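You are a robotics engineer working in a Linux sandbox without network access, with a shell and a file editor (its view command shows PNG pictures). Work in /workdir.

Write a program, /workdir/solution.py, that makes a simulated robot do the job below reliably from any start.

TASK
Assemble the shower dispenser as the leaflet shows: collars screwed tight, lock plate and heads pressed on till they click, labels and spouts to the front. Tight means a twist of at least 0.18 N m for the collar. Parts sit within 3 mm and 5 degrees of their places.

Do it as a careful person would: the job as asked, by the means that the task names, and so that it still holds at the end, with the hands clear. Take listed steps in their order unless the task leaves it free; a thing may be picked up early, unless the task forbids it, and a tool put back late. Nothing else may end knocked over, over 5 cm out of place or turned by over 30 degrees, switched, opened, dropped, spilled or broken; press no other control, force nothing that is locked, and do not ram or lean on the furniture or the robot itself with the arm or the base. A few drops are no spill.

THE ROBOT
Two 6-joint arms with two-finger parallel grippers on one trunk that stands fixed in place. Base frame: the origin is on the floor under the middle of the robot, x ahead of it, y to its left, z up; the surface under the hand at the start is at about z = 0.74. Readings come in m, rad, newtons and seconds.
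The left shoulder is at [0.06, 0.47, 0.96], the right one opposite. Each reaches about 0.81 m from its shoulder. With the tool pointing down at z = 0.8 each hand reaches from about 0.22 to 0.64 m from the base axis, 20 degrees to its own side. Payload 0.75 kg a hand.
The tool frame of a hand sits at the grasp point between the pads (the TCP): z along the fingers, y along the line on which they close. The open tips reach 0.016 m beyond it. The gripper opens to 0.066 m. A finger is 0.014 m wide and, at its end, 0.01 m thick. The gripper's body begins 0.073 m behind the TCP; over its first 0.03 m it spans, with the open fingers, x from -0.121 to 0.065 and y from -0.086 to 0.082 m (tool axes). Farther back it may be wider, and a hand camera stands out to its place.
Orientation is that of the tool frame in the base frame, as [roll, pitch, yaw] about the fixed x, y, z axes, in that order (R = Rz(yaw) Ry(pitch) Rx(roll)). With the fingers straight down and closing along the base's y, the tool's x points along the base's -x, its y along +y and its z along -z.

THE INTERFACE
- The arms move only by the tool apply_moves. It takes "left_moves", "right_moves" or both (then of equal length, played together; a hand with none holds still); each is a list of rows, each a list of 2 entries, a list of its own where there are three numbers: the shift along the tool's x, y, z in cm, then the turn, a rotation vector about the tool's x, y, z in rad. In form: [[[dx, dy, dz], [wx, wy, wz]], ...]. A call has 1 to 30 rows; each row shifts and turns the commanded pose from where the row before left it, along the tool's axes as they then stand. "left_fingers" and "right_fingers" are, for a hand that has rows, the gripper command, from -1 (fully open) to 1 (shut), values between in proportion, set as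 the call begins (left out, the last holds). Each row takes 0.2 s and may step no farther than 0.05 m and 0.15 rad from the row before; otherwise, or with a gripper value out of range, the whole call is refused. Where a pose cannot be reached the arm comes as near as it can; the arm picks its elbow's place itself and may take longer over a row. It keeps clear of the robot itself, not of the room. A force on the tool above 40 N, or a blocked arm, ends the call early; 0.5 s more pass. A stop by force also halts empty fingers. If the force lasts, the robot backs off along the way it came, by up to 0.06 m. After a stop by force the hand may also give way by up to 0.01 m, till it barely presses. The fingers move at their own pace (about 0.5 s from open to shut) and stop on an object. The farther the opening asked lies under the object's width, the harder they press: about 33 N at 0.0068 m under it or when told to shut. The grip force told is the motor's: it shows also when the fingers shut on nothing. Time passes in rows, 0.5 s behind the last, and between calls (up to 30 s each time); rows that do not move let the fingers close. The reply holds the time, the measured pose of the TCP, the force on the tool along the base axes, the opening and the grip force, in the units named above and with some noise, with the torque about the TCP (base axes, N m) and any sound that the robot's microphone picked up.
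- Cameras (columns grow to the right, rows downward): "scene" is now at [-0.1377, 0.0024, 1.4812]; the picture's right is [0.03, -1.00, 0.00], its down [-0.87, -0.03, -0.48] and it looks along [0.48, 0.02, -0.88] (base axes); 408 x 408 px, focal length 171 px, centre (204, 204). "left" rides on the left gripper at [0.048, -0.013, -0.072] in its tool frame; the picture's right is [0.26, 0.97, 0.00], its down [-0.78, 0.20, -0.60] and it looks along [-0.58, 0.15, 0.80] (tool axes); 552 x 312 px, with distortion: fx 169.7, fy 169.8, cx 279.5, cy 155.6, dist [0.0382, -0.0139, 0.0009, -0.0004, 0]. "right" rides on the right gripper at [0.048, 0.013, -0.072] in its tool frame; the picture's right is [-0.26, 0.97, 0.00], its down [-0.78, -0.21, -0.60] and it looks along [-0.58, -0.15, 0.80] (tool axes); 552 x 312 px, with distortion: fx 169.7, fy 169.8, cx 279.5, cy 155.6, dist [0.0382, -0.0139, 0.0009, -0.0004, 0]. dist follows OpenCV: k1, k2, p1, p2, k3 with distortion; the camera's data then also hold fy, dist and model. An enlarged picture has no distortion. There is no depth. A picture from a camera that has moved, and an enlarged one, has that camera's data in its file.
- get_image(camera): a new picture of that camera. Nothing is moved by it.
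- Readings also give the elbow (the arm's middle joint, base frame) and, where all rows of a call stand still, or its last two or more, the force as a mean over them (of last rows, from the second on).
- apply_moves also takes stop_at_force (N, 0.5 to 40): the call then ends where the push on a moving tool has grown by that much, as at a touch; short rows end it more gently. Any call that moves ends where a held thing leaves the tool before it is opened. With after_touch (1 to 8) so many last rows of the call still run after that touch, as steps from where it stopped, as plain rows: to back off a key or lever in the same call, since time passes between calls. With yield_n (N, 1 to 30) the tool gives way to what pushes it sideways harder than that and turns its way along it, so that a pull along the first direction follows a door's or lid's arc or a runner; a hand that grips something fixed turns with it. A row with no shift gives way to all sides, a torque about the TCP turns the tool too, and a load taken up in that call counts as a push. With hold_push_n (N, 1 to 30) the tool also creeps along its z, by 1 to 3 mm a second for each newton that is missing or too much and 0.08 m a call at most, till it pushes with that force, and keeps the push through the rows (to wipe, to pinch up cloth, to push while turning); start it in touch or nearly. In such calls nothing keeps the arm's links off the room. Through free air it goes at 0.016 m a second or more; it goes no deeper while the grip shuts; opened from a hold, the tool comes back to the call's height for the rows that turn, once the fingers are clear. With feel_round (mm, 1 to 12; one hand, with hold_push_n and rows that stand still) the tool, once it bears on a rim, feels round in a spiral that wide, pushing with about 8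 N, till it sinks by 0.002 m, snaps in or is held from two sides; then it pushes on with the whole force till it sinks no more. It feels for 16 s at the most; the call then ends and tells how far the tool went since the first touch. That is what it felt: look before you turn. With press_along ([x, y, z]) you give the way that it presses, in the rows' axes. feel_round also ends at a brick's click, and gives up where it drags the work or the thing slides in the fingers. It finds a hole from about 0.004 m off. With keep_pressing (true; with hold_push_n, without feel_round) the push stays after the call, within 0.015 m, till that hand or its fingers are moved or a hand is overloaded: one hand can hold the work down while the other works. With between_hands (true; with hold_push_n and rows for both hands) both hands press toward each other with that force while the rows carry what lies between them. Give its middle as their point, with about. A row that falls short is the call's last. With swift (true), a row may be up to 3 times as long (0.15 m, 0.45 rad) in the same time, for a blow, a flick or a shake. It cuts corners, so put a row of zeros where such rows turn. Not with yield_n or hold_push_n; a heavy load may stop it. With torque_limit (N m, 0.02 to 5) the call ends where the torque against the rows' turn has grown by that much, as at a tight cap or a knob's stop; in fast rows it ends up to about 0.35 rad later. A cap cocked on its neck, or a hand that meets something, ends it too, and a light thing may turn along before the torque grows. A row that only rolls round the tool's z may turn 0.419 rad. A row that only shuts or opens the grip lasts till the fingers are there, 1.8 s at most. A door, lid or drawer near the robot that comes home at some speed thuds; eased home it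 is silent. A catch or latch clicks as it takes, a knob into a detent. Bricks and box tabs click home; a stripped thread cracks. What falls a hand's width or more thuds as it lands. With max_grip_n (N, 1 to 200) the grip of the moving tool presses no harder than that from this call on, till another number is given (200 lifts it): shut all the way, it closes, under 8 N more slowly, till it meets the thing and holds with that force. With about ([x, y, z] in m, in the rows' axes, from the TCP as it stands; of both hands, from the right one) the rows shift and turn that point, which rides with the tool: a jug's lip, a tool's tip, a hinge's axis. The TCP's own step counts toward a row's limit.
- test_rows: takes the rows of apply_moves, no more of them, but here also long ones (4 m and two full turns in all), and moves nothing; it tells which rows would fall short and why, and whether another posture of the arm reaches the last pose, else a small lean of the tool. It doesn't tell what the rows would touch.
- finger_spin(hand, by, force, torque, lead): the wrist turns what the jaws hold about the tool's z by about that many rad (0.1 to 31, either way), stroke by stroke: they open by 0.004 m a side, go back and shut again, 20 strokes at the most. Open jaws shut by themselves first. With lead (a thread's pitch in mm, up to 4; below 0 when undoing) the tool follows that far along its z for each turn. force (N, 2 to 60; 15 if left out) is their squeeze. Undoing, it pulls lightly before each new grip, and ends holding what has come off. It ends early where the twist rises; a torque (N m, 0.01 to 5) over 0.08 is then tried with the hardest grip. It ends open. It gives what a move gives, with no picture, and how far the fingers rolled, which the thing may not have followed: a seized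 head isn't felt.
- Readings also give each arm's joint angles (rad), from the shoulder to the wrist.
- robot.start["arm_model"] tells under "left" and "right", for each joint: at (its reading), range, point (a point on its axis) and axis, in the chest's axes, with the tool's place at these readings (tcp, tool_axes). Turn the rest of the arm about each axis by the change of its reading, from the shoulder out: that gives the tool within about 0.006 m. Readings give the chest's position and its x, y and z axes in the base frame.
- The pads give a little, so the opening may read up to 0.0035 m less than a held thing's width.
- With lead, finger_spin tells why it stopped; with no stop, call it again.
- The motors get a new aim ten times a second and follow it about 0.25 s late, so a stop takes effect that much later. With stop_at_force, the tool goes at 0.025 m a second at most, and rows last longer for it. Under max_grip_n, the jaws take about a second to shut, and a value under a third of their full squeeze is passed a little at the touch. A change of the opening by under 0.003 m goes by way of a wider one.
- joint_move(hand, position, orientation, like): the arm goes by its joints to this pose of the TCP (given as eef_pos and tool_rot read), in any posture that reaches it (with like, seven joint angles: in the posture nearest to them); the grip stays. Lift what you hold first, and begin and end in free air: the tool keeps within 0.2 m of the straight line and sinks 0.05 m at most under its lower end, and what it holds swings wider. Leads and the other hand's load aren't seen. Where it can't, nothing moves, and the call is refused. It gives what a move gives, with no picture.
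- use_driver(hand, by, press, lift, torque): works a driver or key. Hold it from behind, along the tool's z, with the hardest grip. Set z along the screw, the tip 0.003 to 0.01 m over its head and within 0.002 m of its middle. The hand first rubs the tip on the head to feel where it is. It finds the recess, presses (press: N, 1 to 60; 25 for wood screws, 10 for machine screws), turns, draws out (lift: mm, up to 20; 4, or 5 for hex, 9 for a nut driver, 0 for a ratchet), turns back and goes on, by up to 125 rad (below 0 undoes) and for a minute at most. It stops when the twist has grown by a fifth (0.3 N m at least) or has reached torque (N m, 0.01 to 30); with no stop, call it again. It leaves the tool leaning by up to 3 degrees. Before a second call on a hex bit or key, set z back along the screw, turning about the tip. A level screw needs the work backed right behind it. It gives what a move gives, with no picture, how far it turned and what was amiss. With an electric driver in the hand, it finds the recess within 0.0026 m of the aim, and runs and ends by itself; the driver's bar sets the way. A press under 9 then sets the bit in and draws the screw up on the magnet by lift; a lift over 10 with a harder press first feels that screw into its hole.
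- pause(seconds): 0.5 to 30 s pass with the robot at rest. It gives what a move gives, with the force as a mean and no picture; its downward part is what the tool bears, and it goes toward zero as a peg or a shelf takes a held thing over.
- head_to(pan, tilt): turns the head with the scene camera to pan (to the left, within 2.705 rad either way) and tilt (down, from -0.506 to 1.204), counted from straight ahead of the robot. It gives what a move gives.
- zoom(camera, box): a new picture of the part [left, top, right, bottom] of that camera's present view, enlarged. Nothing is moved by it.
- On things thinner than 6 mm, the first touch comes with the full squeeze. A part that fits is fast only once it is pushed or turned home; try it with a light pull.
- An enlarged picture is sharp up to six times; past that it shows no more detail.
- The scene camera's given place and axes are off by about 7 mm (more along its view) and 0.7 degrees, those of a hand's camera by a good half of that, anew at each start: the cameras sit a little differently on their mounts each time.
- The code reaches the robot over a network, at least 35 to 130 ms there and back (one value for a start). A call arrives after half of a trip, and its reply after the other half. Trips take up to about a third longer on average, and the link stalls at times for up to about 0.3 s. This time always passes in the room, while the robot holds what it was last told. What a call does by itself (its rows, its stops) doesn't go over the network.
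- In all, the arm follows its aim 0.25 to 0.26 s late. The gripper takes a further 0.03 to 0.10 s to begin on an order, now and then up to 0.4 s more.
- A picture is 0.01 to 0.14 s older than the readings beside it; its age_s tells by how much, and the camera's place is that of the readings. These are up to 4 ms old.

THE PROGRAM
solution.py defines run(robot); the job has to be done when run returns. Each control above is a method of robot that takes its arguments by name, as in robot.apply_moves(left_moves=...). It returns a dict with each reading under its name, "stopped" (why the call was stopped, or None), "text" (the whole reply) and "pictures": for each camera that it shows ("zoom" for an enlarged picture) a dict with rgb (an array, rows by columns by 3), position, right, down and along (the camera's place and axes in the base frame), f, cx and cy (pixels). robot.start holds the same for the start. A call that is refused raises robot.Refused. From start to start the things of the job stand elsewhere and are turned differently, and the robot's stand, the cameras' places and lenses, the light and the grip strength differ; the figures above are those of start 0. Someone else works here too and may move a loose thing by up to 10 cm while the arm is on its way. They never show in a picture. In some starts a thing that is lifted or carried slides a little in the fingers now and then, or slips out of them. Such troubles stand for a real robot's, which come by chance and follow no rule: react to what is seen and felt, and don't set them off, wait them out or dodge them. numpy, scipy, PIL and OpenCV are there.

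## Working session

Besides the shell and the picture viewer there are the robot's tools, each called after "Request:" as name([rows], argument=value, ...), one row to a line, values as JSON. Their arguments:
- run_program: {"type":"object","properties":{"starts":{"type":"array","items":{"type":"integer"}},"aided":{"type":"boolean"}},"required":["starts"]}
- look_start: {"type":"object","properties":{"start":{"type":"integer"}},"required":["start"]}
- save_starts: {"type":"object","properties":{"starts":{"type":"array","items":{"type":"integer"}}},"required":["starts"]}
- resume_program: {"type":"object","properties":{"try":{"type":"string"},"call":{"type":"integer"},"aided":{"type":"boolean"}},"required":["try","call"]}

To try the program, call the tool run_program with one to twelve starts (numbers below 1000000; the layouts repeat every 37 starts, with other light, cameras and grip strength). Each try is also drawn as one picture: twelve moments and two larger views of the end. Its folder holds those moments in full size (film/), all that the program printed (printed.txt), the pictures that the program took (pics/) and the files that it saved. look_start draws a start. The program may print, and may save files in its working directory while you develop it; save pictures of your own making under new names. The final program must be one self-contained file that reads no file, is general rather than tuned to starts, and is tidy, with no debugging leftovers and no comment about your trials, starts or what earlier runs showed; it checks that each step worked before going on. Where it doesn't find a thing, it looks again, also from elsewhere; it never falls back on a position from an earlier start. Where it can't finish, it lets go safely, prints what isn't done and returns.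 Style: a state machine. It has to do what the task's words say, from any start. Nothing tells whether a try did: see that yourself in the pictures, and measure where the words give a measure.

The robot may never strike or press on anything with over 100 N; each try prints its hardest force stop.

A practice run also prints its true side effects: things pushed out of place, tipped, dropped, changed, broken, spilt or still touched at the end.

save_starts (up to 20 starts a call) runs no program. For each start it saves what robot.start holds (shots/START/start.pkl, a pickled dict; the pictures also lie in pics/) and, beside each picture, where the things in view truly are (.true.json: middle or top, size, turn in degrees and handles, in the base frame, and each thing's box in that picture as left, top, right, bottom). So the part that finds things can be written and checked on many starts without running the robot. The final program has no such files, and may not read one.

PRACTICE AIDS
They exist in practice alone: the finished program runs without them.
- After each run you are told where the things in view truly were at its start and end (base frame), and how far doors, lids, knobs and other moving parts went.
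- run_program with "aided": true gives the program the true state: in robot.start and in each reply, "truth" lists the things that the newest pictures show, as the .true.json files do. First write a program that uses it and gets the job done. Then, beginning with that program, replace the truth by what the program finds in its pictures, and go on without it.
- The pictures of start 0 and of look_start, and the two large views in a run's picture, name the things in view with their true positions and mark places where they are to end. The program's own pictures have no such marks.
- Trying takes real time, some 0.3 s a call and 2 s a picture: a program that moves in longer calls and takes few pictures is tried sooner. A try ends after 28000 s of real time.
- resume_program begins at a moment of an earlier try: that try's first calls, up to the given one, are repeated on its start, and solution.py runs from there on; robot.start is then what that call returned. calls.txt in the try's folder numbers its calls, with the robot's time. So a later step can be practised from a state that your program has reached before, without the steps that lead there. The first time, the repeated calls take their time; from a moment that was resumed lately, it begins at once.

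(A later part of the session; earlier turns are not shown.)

```bash
cd /workdir; cat src/e_models.py src/f_things.py
```

```text
# ---------------------------------------------------------------- what things look like (mm)
# The board's frame has its origin on the board under the bracket's middle; the dispenser's front faces -x.

BOARD = vec(-85, -390, 225, 390)
TABLE_Z = -10
POCKETS = {'green': 64, 'blue': 0, 'orange': -64}
POST_Y, POST_TOP = 108, 101
FLOOR, RIM, NECK_TOP = 8, 31.8, 106
RACK_X, RACK_YS, RACK_TOP = 170, (180, 240, 300), 94
PEG_X, PEG_YS, PEG_TOP = 160, (-215, -275, -335), 12
PLATE_REST = (165, -30, 14)


def board_shape():
    s = Shape(2.5)
    x0, y0, x1, y1 = BOARD + vec(6, 6, -6, -6)
    s.loop([(x0, y0, 0), (x1, y0, 0), (x1, y1, 0), (x0, y1, 0)])
    s.box((*BOARD[:2], TABLE_Z), (*BOARD[2:], -2), edges='')
    s.box((RACK_X - 25, 145.5, RACK_TOP - 7.3), (RACK_X + 25, 334.5, RACK_TOP), edges='tb')
    for y in (145.5, 327.3):
        s.box((RACK_X - 25, y, 0), (RACK_X + 25, y + 7.2, RACK_TOP - 7.3), edges='v')
    for y in (-100, 40):
        s.box((130, y - 5, 0), (200, y + 5, PLATE_REST[2]), edges='tv')
    for y in PEG_YS:
        s.drum(PEG_X, y, 8.6, 0, PEG_TOP, edges='tv')
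        s.drum(PEG_X, y, 3.5, PEG_TOP, 20, edges='')
    return s


def bracket_shape():
    s = Shape(2.0)
    s.box((-34.1, -119.3, 0), (34.1, 119.3, 7.8), edges='t')
    s.box((-28.5, -93.5, FLOOR), (28.5, 93.5, RIM), edges='tv')
    for y in POCKETS.values():
        s.loop([(-26, y - 26, RIM), (26, y - 26, RIM), (26, y + 26, RIM), (-26, y + 26, RIM)])
    for y in (-POST_Y, POST_Y):
        s.drum(0, y, 5.8, FLOOR, POST_TOP, edges='tv')
        s.drum(0, y, 2.9, POST_TOP, 108, edges='v')
        s.drum(0, y, 2.9, 108, 112, top=1.3, edges='tv')
    return s


def shelf_shape():
    """The robot's own base plate, in the base frame."""
    s = Shape(6.0)
    s.line((177, -450, 835), (177, 450, 835))
    s.box((-100, -750, 790), (177, 750, 835), edges='')
    return s


def leaflet_shape():
    s = Shape(5.0)
    foot, slope = vec(-96, 0, 0), vec(134, 0, 265)
    front = unit(np.cross(slope, Y))
    for share in (0, 0.47, 0.9, 1):
        s.line(foot + share * slope - 205 * Y, foot + share * slope + 205 * Y, front, front)
    for y in (-210, -100, 0, 100, 210):
        s.line(foot + y * Y, foot + 0.9 * slope + y * Y, front, front)
    s.solid([corner + y * Y for corner in (foot, foot + slope, -foot) for y in (-210, 210)])
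    return s


def bottle_shape():
    s = Shape(2.0)
    s.box((-25, -25, 0), (25, 25, 92), radius=3.9)
    s.drum(0, 0, 12, 92, NECK_TOP, edges='tv')
    s.ring(0, 0, NECK_TOP, 8.4, out=-1)
    return s


def pump_shape():
    s = Shape(1.0)
    s.drum(0, 0, 11.5, 0, 1.9, edges='tb')
    s.drum(0, 0, 5.95, 1.9, 19, edges='tv')
    s.drum(0, 0, 3.8, 19, 30.1, edges='tv')
    s.drum(0, 0, 3.8, 30.1, 32, edges='t', top=2.7)
    s.drum(0, 0, 7.5, -26.5, 0, edges='bv')
    s.drum(0, 0, 2.5, -88, -26.5, edges='bv')
    return s


def collar_shape():
    s = Shape(1.0)
    s.drum(0, 0, 15.95, 0, 16)
    s.ring(0, 0, 13, 15.95)
    s.ring(0, 0, 16, 6.7, out=-1)
    return s


def plate_shape():
    s = Shape(1.5)
    s.box((-23, -119, 0), (23, 119, 5))
    for y, r in [(y, 17.15) for y in POCKETS.values()] + [(-POST_Y, 3.3), (POST_Y, 3.3)]:
        s.ring(0, y, 5, r, out=-1)
    return s


def head_shape():
    s = Shape(1.0)
    s.drum(0, 0, 12, 9, 21, radius=1.4)
    s.drum(0, 0, 7.9, 0, 9, edges='bv')
    s.box((-40, -4, 13.4), (-10, 4, 19.7), radius=0.8)
    return s


def finger_shape(side):
    """In the tool's axes, from the plane of the finger's pad."""
    s = Shape(1.0)
    inner, back, flank = -side * Y, unit(vec(0, 50 * side, 16.1)), unit(vec(50, 0, 12.1))
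    for k in (-1, 1):
        s.line((5.55 * k, 0.42 * side, 16), (14.73 * k, 3.0 * side, -25), inner, flank * (k, 1, 1))
        s.line((5.55 * k, 1.85 * side, 16), (14.73 * k, 18.1 * side, -25), back, flank * (k, 1, 1))
        s.line((0, 1.6 * side, -2.75), (5.36 * k, 3.0 * side, -25), inner, inner)
    s.line((-5.55, 0.42 * side, 16), (5.55, 0.42 * side, 16), inner, Z)
    sections = ((5.55, 0.42, 1.85, 16), (16.7, 3.6, 21.7, -34), (30, 3.6, 50, -75))
    for pair in (sections[:2], sections[1:]):
        s.solid([(k * x, side * y, z) for x, *ys, z in pair for y in ys for k in (-1, 1)])
    return s
# ---------------------------------------------------------------- the loose parts, and how to find one in pictures


def ramp(value, low, high):
    return np.clip((value - low) / (high - low), 0, 1)


def tint(view, colour):
    """How much each pixel has one of the parts' colours, judged against the colour of the board's mat."""
    if colour not in view.maps:
        r, g, b = np.moveaxis(np.log(view.smooth + 6) - np.log(view.mat + 6).astype(np.float32), 2, 0)
        pale = ramp(np.hypot(r - g - 0.15, b - g + 0.1), 0.4, 0.25)
        view.maps[colour] = {
            'green': lambda: ramp(2 * g - r - b, 0.25, 0.6) * ramp(g - r, 0.05, 0.2),
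            'blue': lambda: ramp(b - r, 0.4, 0.65) * ramp(b - g, 0.1, 0.25),
            'orange': lambda: ramp(r - b, 0.9, 1.25) * ramp(r, -0.3, 0.1) * ramp(r - g, 0.95, 0.8),
            'white': lambda: ramp(r + g + b, 0.3, 1.2) * pale,
            'black': lambda: ramp(r + g + b, -0.3, -1.3) * pale}[colour]().astype(np.float32)
    return view.maps[colour]


def tinted_edges(view, colour, blur):
    if (colour, blur) not in view.maps:
        own = cv2.GaussianBlur(grain(tint(view, colour), 0.12), (0, 0), blur) * max(1.0, blur / 1.5)
        view.maps[colour, blur] = 0.6 * view.edges(blur) + 0.4 * own
    return view.maps[colour, blur]


def ground(P):
    """The height of the board or the table under each point."""
    (x0, y0, x1, y1), x, y = BOARD * MM, P[..., 0], P[..., 1]
    return np.where((x > x0) & (x < x1) & (y > y0) & (y < y1), 0, TABLE_Z * MM)


def around(radius, heights, count=6, phase=0.0):
    angles = phase + np.arange(count) * 2 * np.pi / count
    return np.array([(radius * np.cos(a), radius * np.sin(a), z) for z in heights for a in angles]) * MM


class Kind:
    """A kind of part. Its core is a few points that show its colour; rests are the ways it can lie (turns about
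    its x and y in degrees), stands those in which it can be set down; homes are the holders it may be in; it
    looks the same after a turn by its period."""

    def __init__(self, name, shape, core, rests, stands, period, homes=()):
        self.name, self.shape, self.core, self.period = name, shape, core, period
        self.rests, self.stands = (frame(turn(np.array([(a, b, 0) for a, b in turns]) * DEG)) for turns in (rests, stands))
        self.homes = [shift(*vec(*place) * MM) for place in homes]
        corners = shape.corners()
        self.hull = corners[ConvexHull(corners).vertices]
        self.skin = np.vstack([self.hull[::len(self.hull) // 16 + 1], shape.table[::len(shape.table) // 40, :3]])
        self.bounds = np.array([corners.min(0), corners.max(0)])
        self.middle = self.bounds.mean(0)
        self.radius = length(corners - self.middle).max()

    def grounded(self, poses):
        P = carry(poses, self.hull)
        return shift(z=(ground(P) - P[..., 2]).max(-1)) @ poses

    def centre(self, poses):
        return poses[..., :3, :3] @ self.middle + poses[..., :3, 3]

    def turned(self, poses, rotvecs):
        """Poses turned about the part's middle."""
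        return nudged(poses @ shift(*self.middle), np.concatenate([0 * rotvecs, rotvecs], -1)) @ shift(*-self.middle)


BOTTLE = Kind('bottle', bottle_shape(), np.vstack([around(28, (7, 85), 4, np.pi / 4), around(9, (99,), 3)]),
              [(0, 0)] * 3 + [(90, 0)] * 3 + [(a, b) for a in (15, 35, 50, 65, 78) for b in (-15, 0, 15)],
              [(0, 0), (90, 0), (-90, 0), (0, 90), (0, -90)], np.pi / 2)
PUMP = Kind('pump', pump_shape(), np.vstack([around(7, (1,), 4), around(0, (-20, -8, 10, 16, 26), 1)]),
            [(96, 0), (83, 0), (60, 0), (40, 0)], [(96, 0)], 0, [(RACK_X, y, RACK_TOP) for y in RACK_YS])
COLLAR = Kind('collar', collar_shape(), around(12, (14,), 8),
              [(0, 0)] * 3 + [(180, 0), (90, 0), (25, 0)], [(0, 0), (90, 0)], 0)
PLATE = Kind('plate', plate_shape(), np.array([(x, y, 4) for x in (-15, 15) for y in (-110, -90, -32, 32, 90, 110)]) * MM,
             [(0, 0), (0, 0), (4, 0), (9, 0), (0, 18)], [(0, 0)], np.pi, [PLATE_REST])
HEAD = Kind('head', head_shape(), np.vstack([around(8, (16,), 5), np.array([(x, 0, 17) for x in (-18, -26, -34)]) * MM]),
            [(0, 0), (0, 0), (0, -21), (0, -21), (20, -10), (-20, -10), (0, 30), (60, 0), (-60, 0), (100, 0), (-100, 0),
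             (180, 0)], [(0, 0), (90, 0), (-90, 0)], 2 * np.pi, [(PEG_X, y, PEG_TOP) for y in PEG_YS])


class Thing(Body):
    def __init__(self, kind, colour):
        super().__init__(kind.shape, kind.homes[len(kind.homes) // 2] if kind.homes else np.eye(4))
        self.kind, self.colour = kind, colour
        self.name = colour + ' ' + kind.name if kind is BOTTLE else kind.name
        self.found = self.sure = self.clicked = False
        self.seat = None
        self.doubt = spread(20, 20, 20, 20, 20, 20)
        self.credit = 0.0
        self.faces = np.zeros(4)
        self.mishaps, self.eyes = {}, []

    @property
    def centre(self):
        return self.kind.centre(self.pose)

    @property
    def held(self):
        return self.parent is not None and self.seat is None

    def prior(self):
        """Where the part is expected on what carries it, and how closely."""
        if self.seat and self.seat.done:
            return frame(p=self.seat.point) @ spin(Z, heading(self.local)), spread(0.7, 0.7, 0.4, 0.5, 0.5, 1)
        return self.local, self.doubt + spread(0.3, 0.1 if self.held else 0.3, 0.3, 0.3, 0.4, 0.3)

    def labelled(self):
        """Whether it is known which side has the label, if any; the part's axes are turned to have it in front."""
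        if self.kind is not BOTTLE:
            return True
        k = self.faces.argmax()
        others = np.delete(self.faces, k)
        if (self.faces[k] > 0 and others.max() <= 0) or (self.faces[k] >= 0 and others.max() < 0):
            self.local, self.faces = self.local @ spin(Z, k * np.pi / 2), np.roll(self.faces, -k)
            return True
        return False


class Clues:
    """What one view tells of a part within some distance of a point: how far off the known bodies are at each
    pixel, where the part's colour stands out, and the rays through those pixels that no known body accounts for."""

    def __init__(self, view, thing, blockers, near, within):
        self.view, self.thing = view, thing
        self.eye = view.camera.pose[:3, 3]
        v, u = np.mgrid[1:view.rgb.shape[0]:3, 1:view.rgb.shape[1]:3]
        rays = view.rays(np.c_[u.ravel(), v.ravel()])
        far = ranges(blockers, self.eye, rays).reshape(u.shape).astype(np.float32)
        self.far = cv2.erode(far, np.ones((3, 3))) + 8 * MM
        way = (self.eye[2] - 10 * MM) / np.maximum(-rays[:, 2], 0.05)
        close = length((self.eye + rays * way[:, None] - near)[:, :2]) < within
        colour = tint(view, thing.colour)[v, u]
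        size = thing.kind.radius * view.f[0] / length(self.eye - near) / 3
        self.colour = np.clip(1.4 * (colour - 0.9 * cv2.GaussianBlur(colour, (0, 0), min(size, 30))), 0, 1)
        self.rays = rays[close & (self.far.ravel() > way) & (self.colour.ravel() > 0.35)]
        self.some = RANDOM.permutation(self.rays)[:30].astype(np.float32)

    def shown(self, Q):
        uv = self.view.pixels(Q)
        return uv, self.view.holds(uv) & (length(Q) < sample(self.far, (uv - 1) / 3))

    def guesses(self, count):
        """Resting poses that put some point of the part's core on one of the rays."""
        kind = self.thing.kind
        rays = RANDOM.choice(self.rays, count)
        rest = spin(Z, RANDOM.uniform(-np.pi, np.pi, count)) @ RANDOM.choice(kind.rests, count)
        anchor = (rest[:, :3, :3] @ RANDOM.choice(kind.core, count)[..., None])[..., 0]
        height = anchor[:, 2] - (rest[:, 2, :3] @ kind.hull.T).min(1)
        spots = np.zeros((count, 3))
        for _ in range(2):
            spots = self.eye + rays * ((height + ground(spots) - self.eye[2]) / np.minimum(rays[:, 2], -0.05))[:, None]
        return kind.grounded(frame(p=spots - anchor) @ rest)

    def colouring(self, local):
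        """How far the part has its colour at each pose (in the camera's axes); a bottle also has to cover the rays."""
        kind = self.thing.kind
        uv, shown = self.shown(carry(local, kind.core.astype(np.float32)))
        merit = 0.35 * dot(sample(self.colour, (uv - 1) / 3), shown) / (shown.sum(1) + 1.5)
        if kind is BOTTLE:
            rays = np.moveaxis(self.some @ self.view.camera.pose[:3, :3] @ local[:, :3, :3], 2, 0) + 1e-9
            low, high = ((bound - inv(local)[:, :3, 3]).T[..., None] / rays for bound in kind.bounds)
            merit += 0.4 * np.sum(np.minimum(low, high).max(0) < np.maximum(low, high).min(0), 1) / (len(self.some) + 1)
        return merit

    def edging(self, local, blur):
        """How well the picture's edges run along the part's at each pose."""
        shape, view = self.thing.shape, self.view
        P, T, facing = shape.outline(inv(local)[:, :3, 3], np.linspace(0, len(shape.table) - 1, 90).astype(int))
        uv, shown = self.shown(carry(local, P))
        ways = doubled(view.pixels(carry(local, P + 0.5 * MM * T)) - uv)
        pixels = blur * view.f[0] / np.median(length(local[:, :3, 3]))
        edges = tinted_edges(view, self.thing.colour, float(np.clip(round(2 * pixels) / 2, 1, 6)))
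        shown &= facing
        return dot(dot(sample(edges, uv), ways), shown) / (0.7 * shown.sum(1) + 0.3 * facing.sum(1) + 3)


def likeness(clues, poses, blur=None):
    """A quick measure of how well each of many poses fits the pictures: by colour, and with a blur (m) by edges."""
    total, weights = np.zeros((2, len(poses)))
    for clue in clues:
        local = (inv(clue.view.camera.pose) @ poses).astype(np.float32)
        middle = clue.thing.kind.centre(local)
        weight = clue.view.holds(clue.view.pixels(middle), 10) * clue.view.f[0] / length(middle)
        some = np.flatnonzero(weight)
        if len(some):
            total[some] += weight[some] * (clue.colouring(local[some]) + (clue.edging(local[some], blur) if blur else 0))
        weights += weight
    return total / (weights + 0.05 * weights.max() + 1e-9)


def refine(thing, views, blockers, covariance, search=False):
    """Fits a part to the pictures from its present pose, and tells how well they bear it out (0 to 1)."""
    start, blockers = thing.local, blockers + [thing]
    if search:
        seek(views, [thing], blockers, thing, covariance)
    thing.doubt = fit(views, [thing], blockers, {thing: (start, covariance)})[thing]
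    return credit(thing, views, blockers)


def relocate(mover, views, blockers, covariance):
    """Tries a pose farther off for a body with all that rides on it, and keeps it if it fits clearly better."""
    start, group = mover.local, [body for body in blockers if body.rides(mover)]
    before = support(views, group, blockers)[0]
    if before < 0.8:
        seek(views[-1:], group, blockers, mover, covariance)
        fit(views, group, blockers, {mover: (start, covariance)})
        if support(views, group, blockers)[0] > before + 0.06:
            return True
    mover.local = start
    return False


def credit(thing, views, blockers):
    others = [body for body in blockers if body is not thing]
    share, count = support(views, [thing], others + [thing])
    whole = sum(trace.count for trace in trace_all(views, [thing], [thing]))
    core = carry(thing.pose, thing.kind.core)
    colour = np.concatenate([sample(tint(view, thing.colour), view.project(core[view.sees(core, others)])) for view in views])
    return share * (0.7 + 0.3 * ramp(colour.sum() / (len(colour) + 0.5), 0.1, 0.6)) * min(1, 2.2 * count / (whole + 20)) ** 0.5


def intrudes(kind, poses, bodies):
    """Whether a part at each pose would reach into one of the bodies."""
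    points = carry(poses, np.vstack([kind.core, kind.middle]))
    inside = np.zeros(len(poses), bool)
    for body in bodies:
        inside |= body.shape.outside(carry(inv(body.pose), points)).min(1) < -1.0 * MM
    return inside


def hunt(thing, views, blockers, near, within):
    """Seeks a part lying loose within some distance of a point. Gives some poses, each with its credit."""
    kind = thing.kind
    clues = [Clues(view, thing, blockers, near, within) for view in views]
    most = max(len(clue.rays) for clue in clues)
    if most < 2:
        return []
    clues = [clue for clue in clues if len(clue.rays) > 0.1 * most]
    poses = np.concatenate([clue.guesses(int(5000 * len(clue.rays) / most)) for clue in clues])
    poses = poses[np.argsort(-likeness(clues, poses) - 0.12 * RANDOM.random(len(poses)))[:2000]]

    def vary(poses):
        steps = RANDOM.standard_normal((len(poses), 6)) * size
        steps[:, 3:] *= 1.2 / kind.radius
        steps[:, 3:5] *= RANDOM.random((len(poses), 1)) < 0.4
        return kind.grounded(frame(p=steps[:, :3]) @ kind.turned(poses, steps[:, 3:]))

    for size, keep in ((5, 80), (3.5, 50), (2.5, 30), (1.8, 20), (1.2, 14), (0.8, 10)):
        size *= np.sqrt(kind.radius / 0.06) * MM
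        poses = poses[~intrudes(kind, poses, blockers)]
        if not len(poses):
            return []
        poses = climb(lambda trials: likeness(clues, trials, 0.6 * size), poses, vary, keep, 20)
    results, tried, before = [], [], (thing.local, thing.doubt)
    for pose in poses[np.argsort(-likeness(clues, poses, 0.6 * size))]:
        if len(tried) < 4 and not any(apart(kind, pose, other) < 2 * MM for other in tried):
            tried.append(pose)
            thing.local = pose
            merit = refine(thing, showing(views, thing.centre), blockers, spread(4, 4, 1, 3, 3, 6))
            results.append((merit * (1 - 0.6 * intrudes(kind, thing.local[None], blockers)[0]), thing.local))
    thing.local, thing.doubt = before
    return results


def showing(views, point):
    return [view for view in views if view.holds(view.project(point), -20)] or views[:1]


def aligned(kind, pose, like):
    """Of the poses in which a part looks the same, the one nearest to another."""
    R = pose[:3, :3].T @ like[:3, :3]
    angle = np.arctan2(R[1, 0] - R[0, 1], R[0, 0] + R[1, 1])
    return pose @ spin(Z, angle - wrap(angle, kind.period) if kind.period else angle)


def apart(kind, A, B):
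    """How far a part's farthest corner lies between two poses."""
    return length(carry(aligned(kind, A, B), kind.hull) - carry(B, kind.hull)).max()


def on_holder(thing, views, blockers, home):
    """The credit and the pose of a part if it is in a holder, turned as fits best."""
    before, views = (thing.local, thing.doubt), showing(views, home[:3, 3])
    if thing.kind is HEAD:
        poses = home @ spin(Z, np.arange(0, 360, 5) * DEG)
        clues = [Clues(view, thing, blockers, home[:3, 3], 0.1) for view in views]
        home = poses[likeness(clues, poses, 1.2 * MM).argmax()]
    thing.local = home
    result = refine(thing, views, blockers, spread(1, 1, 0.5, 1, 1, 3), search=True), thing.local
    thing.local, thing.doubt = before
    return result
```

```bash
cd /workdir; cat src/g_world.py
```

```text
# ---------------------------------------------------------------- what is known of the table, kept up by looking

GOOD, FAIR = 0.55, 0.42
MAT_POINTS = np.array([(x, y, 0) for x in range(-70, 211, 14) for y in range(-370, 371, 14)]) * MM
LABEL_POINTS = np.array([(-25, y, z) for y in (-12, -4, 4, 12) for z in (42, 51, 64, 73)]) * MM
CORNERS = np.array(list(product((-1, 1), repeat=3)))
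SLID, JOLTED, SHOVED = spread(4, 0.5, 4, 1.5, 8, 1.5), spread(3, 3, 2, 3, 3, 5), spread(12, 12, 0.05, 0.05, 0.05, 5)
PLAIN_POINTS = np.array([(-25, y, z) for y in (-12, -4, 4, 12) for z in (12, 19, 26, 86)]) * MM


class Seat:
    """A place for a part, at a point (mm) of the bracket or of the part in the seat under it. The way in is straight
    down, with a halt to look and aim at each of the stations: a height over the seat, and the level of the part
    that has to be centred there. A part that is yet to be fastened rests higher by so much."""

    def __init__(self, bracket, name, kind, under, point, stations, rest=0):
        self.bracket, self.name, self.kind, self.under = bracket, name, kind, under
        self.point, self.stations, self.rest = vec(*point) * MM, np.array(stations) * MM, rest * MM
        self.part, self.done = None, False

    @property
    def on(self):
        return self.under.part if self.under else self.bracket

    @property
    def pose(self):
        return frame(p=carry(self.on.pose, self.point)) @ spin(Z, heading(self.bracket.pose))

    def takes(self, thing):
        """Whether the seat is ready and meant for a part."""
        return not self.part and self.on and thing.kind is self.kind and (self.kind is not BOTTLE or thing.name == self.name)

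    def fill(self, thing):
        thing.attach(self.on)
        self.part, thing.seat, self.done = thing, self, not self.rest

    def empty(self):
        self.part.attach(None)
        self.part.seat = None
        self.part, self.done = None, False

    def misfit(self, thing):
        """How far a part is beside the seat, how far above it, and by how much it is turned."""
        away = offset(self.pose, thing.pose if thing.kind is BOTTLE else aligned(thing.kind, thing.pose, self.pose))
        return length(away[:2]), away[2], length(away[3:])

    def holds(self, thing, fastened=False):
        aside, above, askew = self.misfit(thing)
        if self.rest and not fastened:
            return aside < 3 * MM and above < self.rest + 4.5 * MM and askew < (8 if self.kind is COLLAR else 4) * DEG
        return aside < 2.3 * MM and above < 1.8 * MM and askew < 4 * DEG


def leaflet_steps(bracket):
    """The seats, step by step."""
    bottles = [Seat(bracket, colour + ' bottle', BOTTLE, None, (0, y, FLOOR), [(48, 0), (30, 0)]) for colour, y in POCKETS.items()]
    pumps = [Seat(bracket, 'pump in the ' + under.name, PUMP, under, (0, 0, NECK_TOP), [(104, -88), (32, -26)]) for under in bottles]
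    collars = [Seat(bracket, 'collar on the ' + under.name, COLLAR, under, (0, 0, 96), [(50, 16), (21, 16)], 8) for under in bottles]
    plate = Seat(bracket, 'lock plate', PLATE, None, (0, 0, POST_TOP), [(58, 0), (24, 0)], 3)
    heads = [Seat(bracket, 'head on the ' + under.name, HEAD, under, (0, 0, 20), [(42, 0), (17, 0)], 4) for under in pumps]
    return [bottles, pumps, collars, [plate], heads]


class World:
    def __init__(self, robot):
        self.robot = robot
        self.arms = [Arm(robot, 'left'), Arm(robot, 'right')]
        self.scene_camera = Body()
        self.board, self.bracket = Body(board_shape()), Body(bracket_shape())
        self.bracket.doubt = spread(0.5, 0.5, 0.01, 0.01, 0.01, 0.2)
        self.shelf, self.leaflet = Body(shelf_shape()), Body(leaflet_shape())
        self.things = ([Thing(BOTTLE, colour) for colour in POCKETS] + [Thing(PLATE, 'black')]
                       + [Thing(kind, colour) for kind, colour in ((PUMP, 'white'), (COLLAR, 'white'), (HEAD, 'black'))
                          for _ in POCKETS])
        self.steps = leaflet_steps(self.bracket)
        self.seats = sum(self.steps, [])
        self.mats, self.phantoms = {}, []

    def bodies(self, but=None):
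        return [self.board, self.bracket, self.shelf, self.leaflet] + [t for t in self.things if t.found and t is not but]

    def seat_under(self, thing):
        """The free seat in which a loose part seems to be, if any."""
        return next((seat for seat in self.seats if seat.takes(thing) and seat.holds(thing)), None)

    def borne_out(self, body, views, blockers):
        """Whether the views, if they show enough of it, agree with the place of a body and all that rides on it."""
        share, count = support(views, [other for other in blockers if other.rides(body)], blockers)
        return share > 0.35 or count < 50

    def picture(self, name, camera, whole=None, points=None):
        """A camera's whole picture, or the part of it around some points, enlarged."""
        if whole is None:
            return View(self.robot.get_image(camera=name)['pictures'][name], camera)
        uv = np.clip(whole.project(points), 0, whole.size)
        size = whole.size * np.clip(((uv.max(0) - uv.min(0)) / whole.size).max(), 1 / 6, 0.6)
        corner = np.clip((uv.max(0) + uv.min(0) - size) / 2, 0, whole.size - size)
        box = [int(v) for v in np.round(np.r_[corner, corner + size])]
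        return View(self.robot.zoom(camera=name, box=box)['pictures']['zoom'], camera)

    def weigh_light(self, name, views, blockers):
        points = MAT_POINTS[views[0].sees(MAT_POINTS, blockers)]
        if len(points) > 25:
            self.mats[name] = np.median(sample(views[0].smooth, views[0].project(points)), 0)
        for view in views:
            view.mat = self.mats.get(name, self.mats['scene'])

    # ------------------------------------------------------------ through the scene camera

    def find_board(self):
        """Sets the board's frame: where the scene camera and the arms stand in it."""
        fixed, camera = [self.board, self.bracket], self.scene_camera
        whole = self.picture('scene', camera)
        camera.local = whole.told
        view = self.picture('scene', camera, whole, np.array([(0.15, -0.5, 0.75), (0.15, 0.55, 0.75), (0.8, 0, 0.75)]))
        x, y = np.mgrid[0.15:0.6:0.006, -0.25:0.3:0.006].reshape(2, -1)
        _, board = max((scan(view, fixed, shift(x, y, 0.75) @ spin(Z, yaw * DEG), 2.0)
                        for yaw in (0, -4, 4, -8, 8)), key=lambda result: result[0])
        camera.local = inv(board) @ whole.told
        seek([view], fixed, fixed, camera, spread(8, 8, 8, 0.7, 0.7, 1.2))
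        fit([view], fixed, fixed, {camera: (camera.local, spread(10, 10, 10, 1, 1, 1))})
        base = frame(p=camera.local[:3, 3]) @ spin(Z, heading(camera.local @ inv(whole.told))) @ frame(p=-whole.told[:3, 3])
        self.shelf.local = base
        self.leaflet.local = shift(0.42, 0, TABLE_Z * MM)
        for arm in self.arms:
            arm.mount = base @ arm.shoulder
            arm.locate(arm.told)
        fit([view], [self.shelf], [], {self.shelf: (base, spread(8, 1, 1, 0.1, 0.1, 0.7))}, (5, 5, 4, 2, 1))
        return self.borne_out(self.board, [view], fixed + [self.shelf])

    def find_bracket(self, views):
        """Seeks the bracket, with what is on it, within a hand's breadth or two of where it was."""
        bracket, blockers = self.bracket, self.bodies()
        group, start = [body for body in blockers if body.rides(bracket)], bracket.local
        if not self.borne_out(bracket, views, blockers):
            view, = self.scene_views([(-130, -250, 150, 250, 120)])
            x, y = np.mgrid[-0.13:0.13:0.004, -0.13:0.13:0.004].reshape(2, -1)
            _, bracket.local = max((scan(view, group, shift(x, y) @ start @ spin(Z, yaw * DEG), 1.5)
                                    for yaw in range(-45, 46, 3)), key=lambda result: result[0])
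        relocate(bracket, views, blockers, SHOVED / 9)
        fit(views, group, blockers, {bracket: (bracket.local, SHOVED / 25)})
        bracket.doubt = SHOVED / 100
        if not self.borne_out(bracket, views, blockers):
            bracket.local = start
            raise Trouble('the bracket is not to be seen')

    def find_leaflet(self):
        view, = self.scene_views([(280, -380, 520, 380, 280)])
        x, y = np.mgrid[0.3:0.56:0.005, -0.3:0.3:0.005].reshape(2, -1)
        _, pose = max((scan(view, [self.leaflet], shift(x, y, TABLE_Z * MM) @ spin(Z, yaw * DEG), 2.0)
                       for yaw in range(-24, 25, 3)), key=lambda result: result[0])
        self.leaflet.local = pose
        fit([view], [self.leaflet], [], {self.leaflet: (pose, spread(4, 4, 0.2, 0.05, 0.05, 2))})

    def scene_views(self, patches):
        """The whole picture and an enlarged one for each patch (x0, y0, x1, y1, height in mm)."""
        camera = self.scene_camera
        whole = self.picture('scene', camera)
        views = [self.picture('scene', camera, whole, MM * np.array([(x, y, z) for x in (x0, x1) for y in (y0, y1) for z in (0, top)]))
                 for x0, y0, x1, y1, top in patches]
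        fit(views, [self.board, self.bracket], self.bodies(), {camera: (camera.local, spread(3, 3, 3, 0.3, 0.3, 0.3))})
        self.weigh_light('scene', [whole] + views, self.bodies())
        return views

    def survey(self):
        """Finds everything that is not yet in its place. Tells whether the board is still where it was."""
        views = self.scene_views([(x0, y0, x0 + 240, y0 + 290, 70) for x0 in (-110, 120) for y0 in (-420, -140, 140)])
        if not self.borne_out(self.board, views, self.bodies()):
            return False
        self.find_bracket(views)
        loose = [t for t in self.things if t.parent is None]
        for thing in loose:
            if thing.found and credit(thing, views, self.bodies()) < 0.6 * min(thing.credit, GOOD):
                thing.found = thing.sure = False
        for thing in loose:
            if not thing.found:
                self.find(thing, views, thing.centre, 0.16)
                if thing.credit < GOOD:
                    self.find(thing, views, vec(0.15, 0, 0), 0.65, (thing.credit, thing.local))
                thing.sure = thing.credit > 0.7 and lean(thing.pose) < 3 * DEG
        self.read_labels(views)
        return True

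    # ------------------------------------------------------------ through either camera

    def find(self, thing, views, near, within, rival=None):
        """Seeks a part afresh: on its holders, in its seats and lying loose. A rival pose has to be beaten.
        What the scene camera takes for a part where a closer look has shown none counts for less."""
        kind, fingers = thing.kind, [f for arm in self.arms if views[0].camera is arm.camera for f in arm.fingers]
        blockers, results = self.bodies(but=thing) + fingers, [rival] if rival else []
        for home in kind.homes + [shift(z=seat.rest) @ seat.pose for seat in self.seats if seat.takes(thing)]:
            if length(home[:3, 3] - near) < within + 0.1 and not any(
                    t.kind is kind and length(t.pose[:3, 3] - home[:3, 3]) < 10 * MM for t in self.things if t in blockers):
                merit, pose = on_holder(thing, views, blockers, home)
                results.append((merit + 0.05 if merit > FAIR else 0.5 * merit, pose))
        if rival or max((merit for merit, _ in results), default=0) < 0.7:
            results += hunt(thing, views, blockers, near, within)
        for phantom in self.phantoms if not fingers else ():
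            results = [(merit, pose) for merit, pose in results if merit > GOOD or length(kind.centre(pose) - phantom) > 30 * MM]
        thing.credit, pose = max(results, key=lambda result: result[0], default=(0, thing.local))
        thing.found, thing.doubt = thing.credit > 0.25, spread(2, 2, 2, 2, 2, 2)
        if thing.found:
            pose = aligned(kind, pose, thing.local)
            thing.faces *= apart(kind, pose, thing.local) < 8 * MM
            thing.local = pose

    def read_labels(self, views, more=()):
        """Counts for each side of each bottle what speaks for the label being on it."""
        blockers = self.bodies() + list(more)
        for bottle, view, k in product([t for t in self.things if t.kind is BOTTLE and t.found and t.sure], views, range(4)):
            face = bottle.pose @ spin(Z, k * np.pi / 2)
            sight = view.camera.pose[:3, 3] - carry(face, LABEL_POINTS.mean(0))
            facing = unit(sight) @ -face[:3, 0]
            if facing < 0.22 or facing * view.f[0] / length(sight) < 200:
                continue
            label, plain = (view.project(P[view.sees(P, blockers)]) for P in (carry(face, LABEL_POINTS), carry(face, PLAIN_POINTS)))
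            if len(label) >= 5:
                colour = sample(tint(view, bottle.colour), label)
                if np.median(colour) > 0.6:
                    bottle.faces[k] -= 1
                elif colour.max() < 0.05 and np.sum(sample(tint(view, bottle.colour), plain) > 0.7) > max(2, 0.7 * len(plain)):
                    bottle.faces[k] += 1

    # ------------------------------------------------------------ through a hand's camera

    def calibrate(self, arm):
        """Finds how the camera sits on the hand, from where it sees the open fingers."""
        whole = self.picture(arm.side, arm.camera)
        arm.camera.local = nominal = inv(arm.told) @ whole.told
        points = carry(arm.tool.pose, np.array([(0, -48, 5), (0, 48, 5)]) * MM)
        views = [whole, self.picture(arm.side, arm.camera, whole, points)]
        fingers = [Body(finger.shape, finger.local, arm.tool) for finger in arm.fingers]
        covariance = spread(4, 4, 4, 0.25, 0.25, 0.25)
        seek(views[:1], fingers, fingers, arm.camera, covariance)
        seek(views[1:], fingers, fingers, arm.camera, covariance / 25)
        fit(views, fingers, fingers, {arm.camera: (nominal, covariance)})
        arm.calibrated = support(views[1:], fingers, fingers)[0] > 0.7
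        return arm.calibrated

    def look(self, arm, focus=(), points=None):
        """Takes a whole and an enlarged picture, and fits the tool's pose and the parts in focus to them."""
        whole = self.picture(arm.side, arm.camera)
        arm.read_camera(whole.told)
        tool, bracket, blockers = arm.tool, self.bracket, self.bodies() + arm.fingers
        expected, doubt = tool.local, arm.drift.doubt(arm.q) + spread(0.7, 0.7, 0.7, 0.3, 0.3, 0.3)
        things = [t for t in self.things if t in focus or (t.found and t.sure and not t.held)]
        for wider in (1, 6):
            tool.local = expected
            seek([whole], [self.board, bracket] + [t for t in things if t.sure and not t.held], blockers, tool, wider * doubt)
            if support([whole], [self.board, bracket], blockers)[0] > 0.4:
                break
        if points is None and focus:
            points = carry(focus[0].pose, focus[0].kind.hull)
        views = [whole]
        if points is not None:
            views.append(self.picture(arm.side, arm.camera, whole, (points[:, None] + 9 * MM * CORNERS).reshape(-1, 3)))
        self.weigh_light(arm.side, views, blockers)
        priors = {thing: thing.prior() for thing in things}
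        priors[bracket] = bracket.local, bracket.doubt + spread(0.3, 0.3, 0.01, 0.01, 0.01, 0.15)
        priors[tool] = expected, 4 * doubt
        before = {body: body.local for body in things + [bracket]}
        doubts = fit(views, [self.board, bracket] + things, blockers, priors)
        suspects = {thing: thing.doubt + (SLID if thing.held else JOLTED) for thing in focus}
        if not self.borne_out(bracket, [whole], blockers):
            suspects = {bracket: SHOVED}
        moved = {body: (body.local, wide) for body, wide in suspects.items() if relocate(body, views, blockers, wide)}
        if moved:
            doubts = fit(views, [self.board, bracket] + things, blockers, {**priors, **moved})
        if not (self.borne_out(self.board, [whole], blockers) and self.borne_out(bracket, [whole], blockers)):
            tool.local = expected
            for body, local in before.items():
                body.local = local
            raise Trouble('the %s camera does not show the board and the bracket where they were' % arm.side)
        for body in before:
            body.doubt = doubts[body]
        arm.drift.learn(arm.q, offset(forward(arm.q)[0], inv(arm.mount) @ tool.local), doubts[tool])
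        arm.locate(arm.told)
        for thing in focus:
            thing.credit = credit(thing, views[-1:], blockers)
        self.read_labels(views[-1:], arm.fingers)
        return views
```

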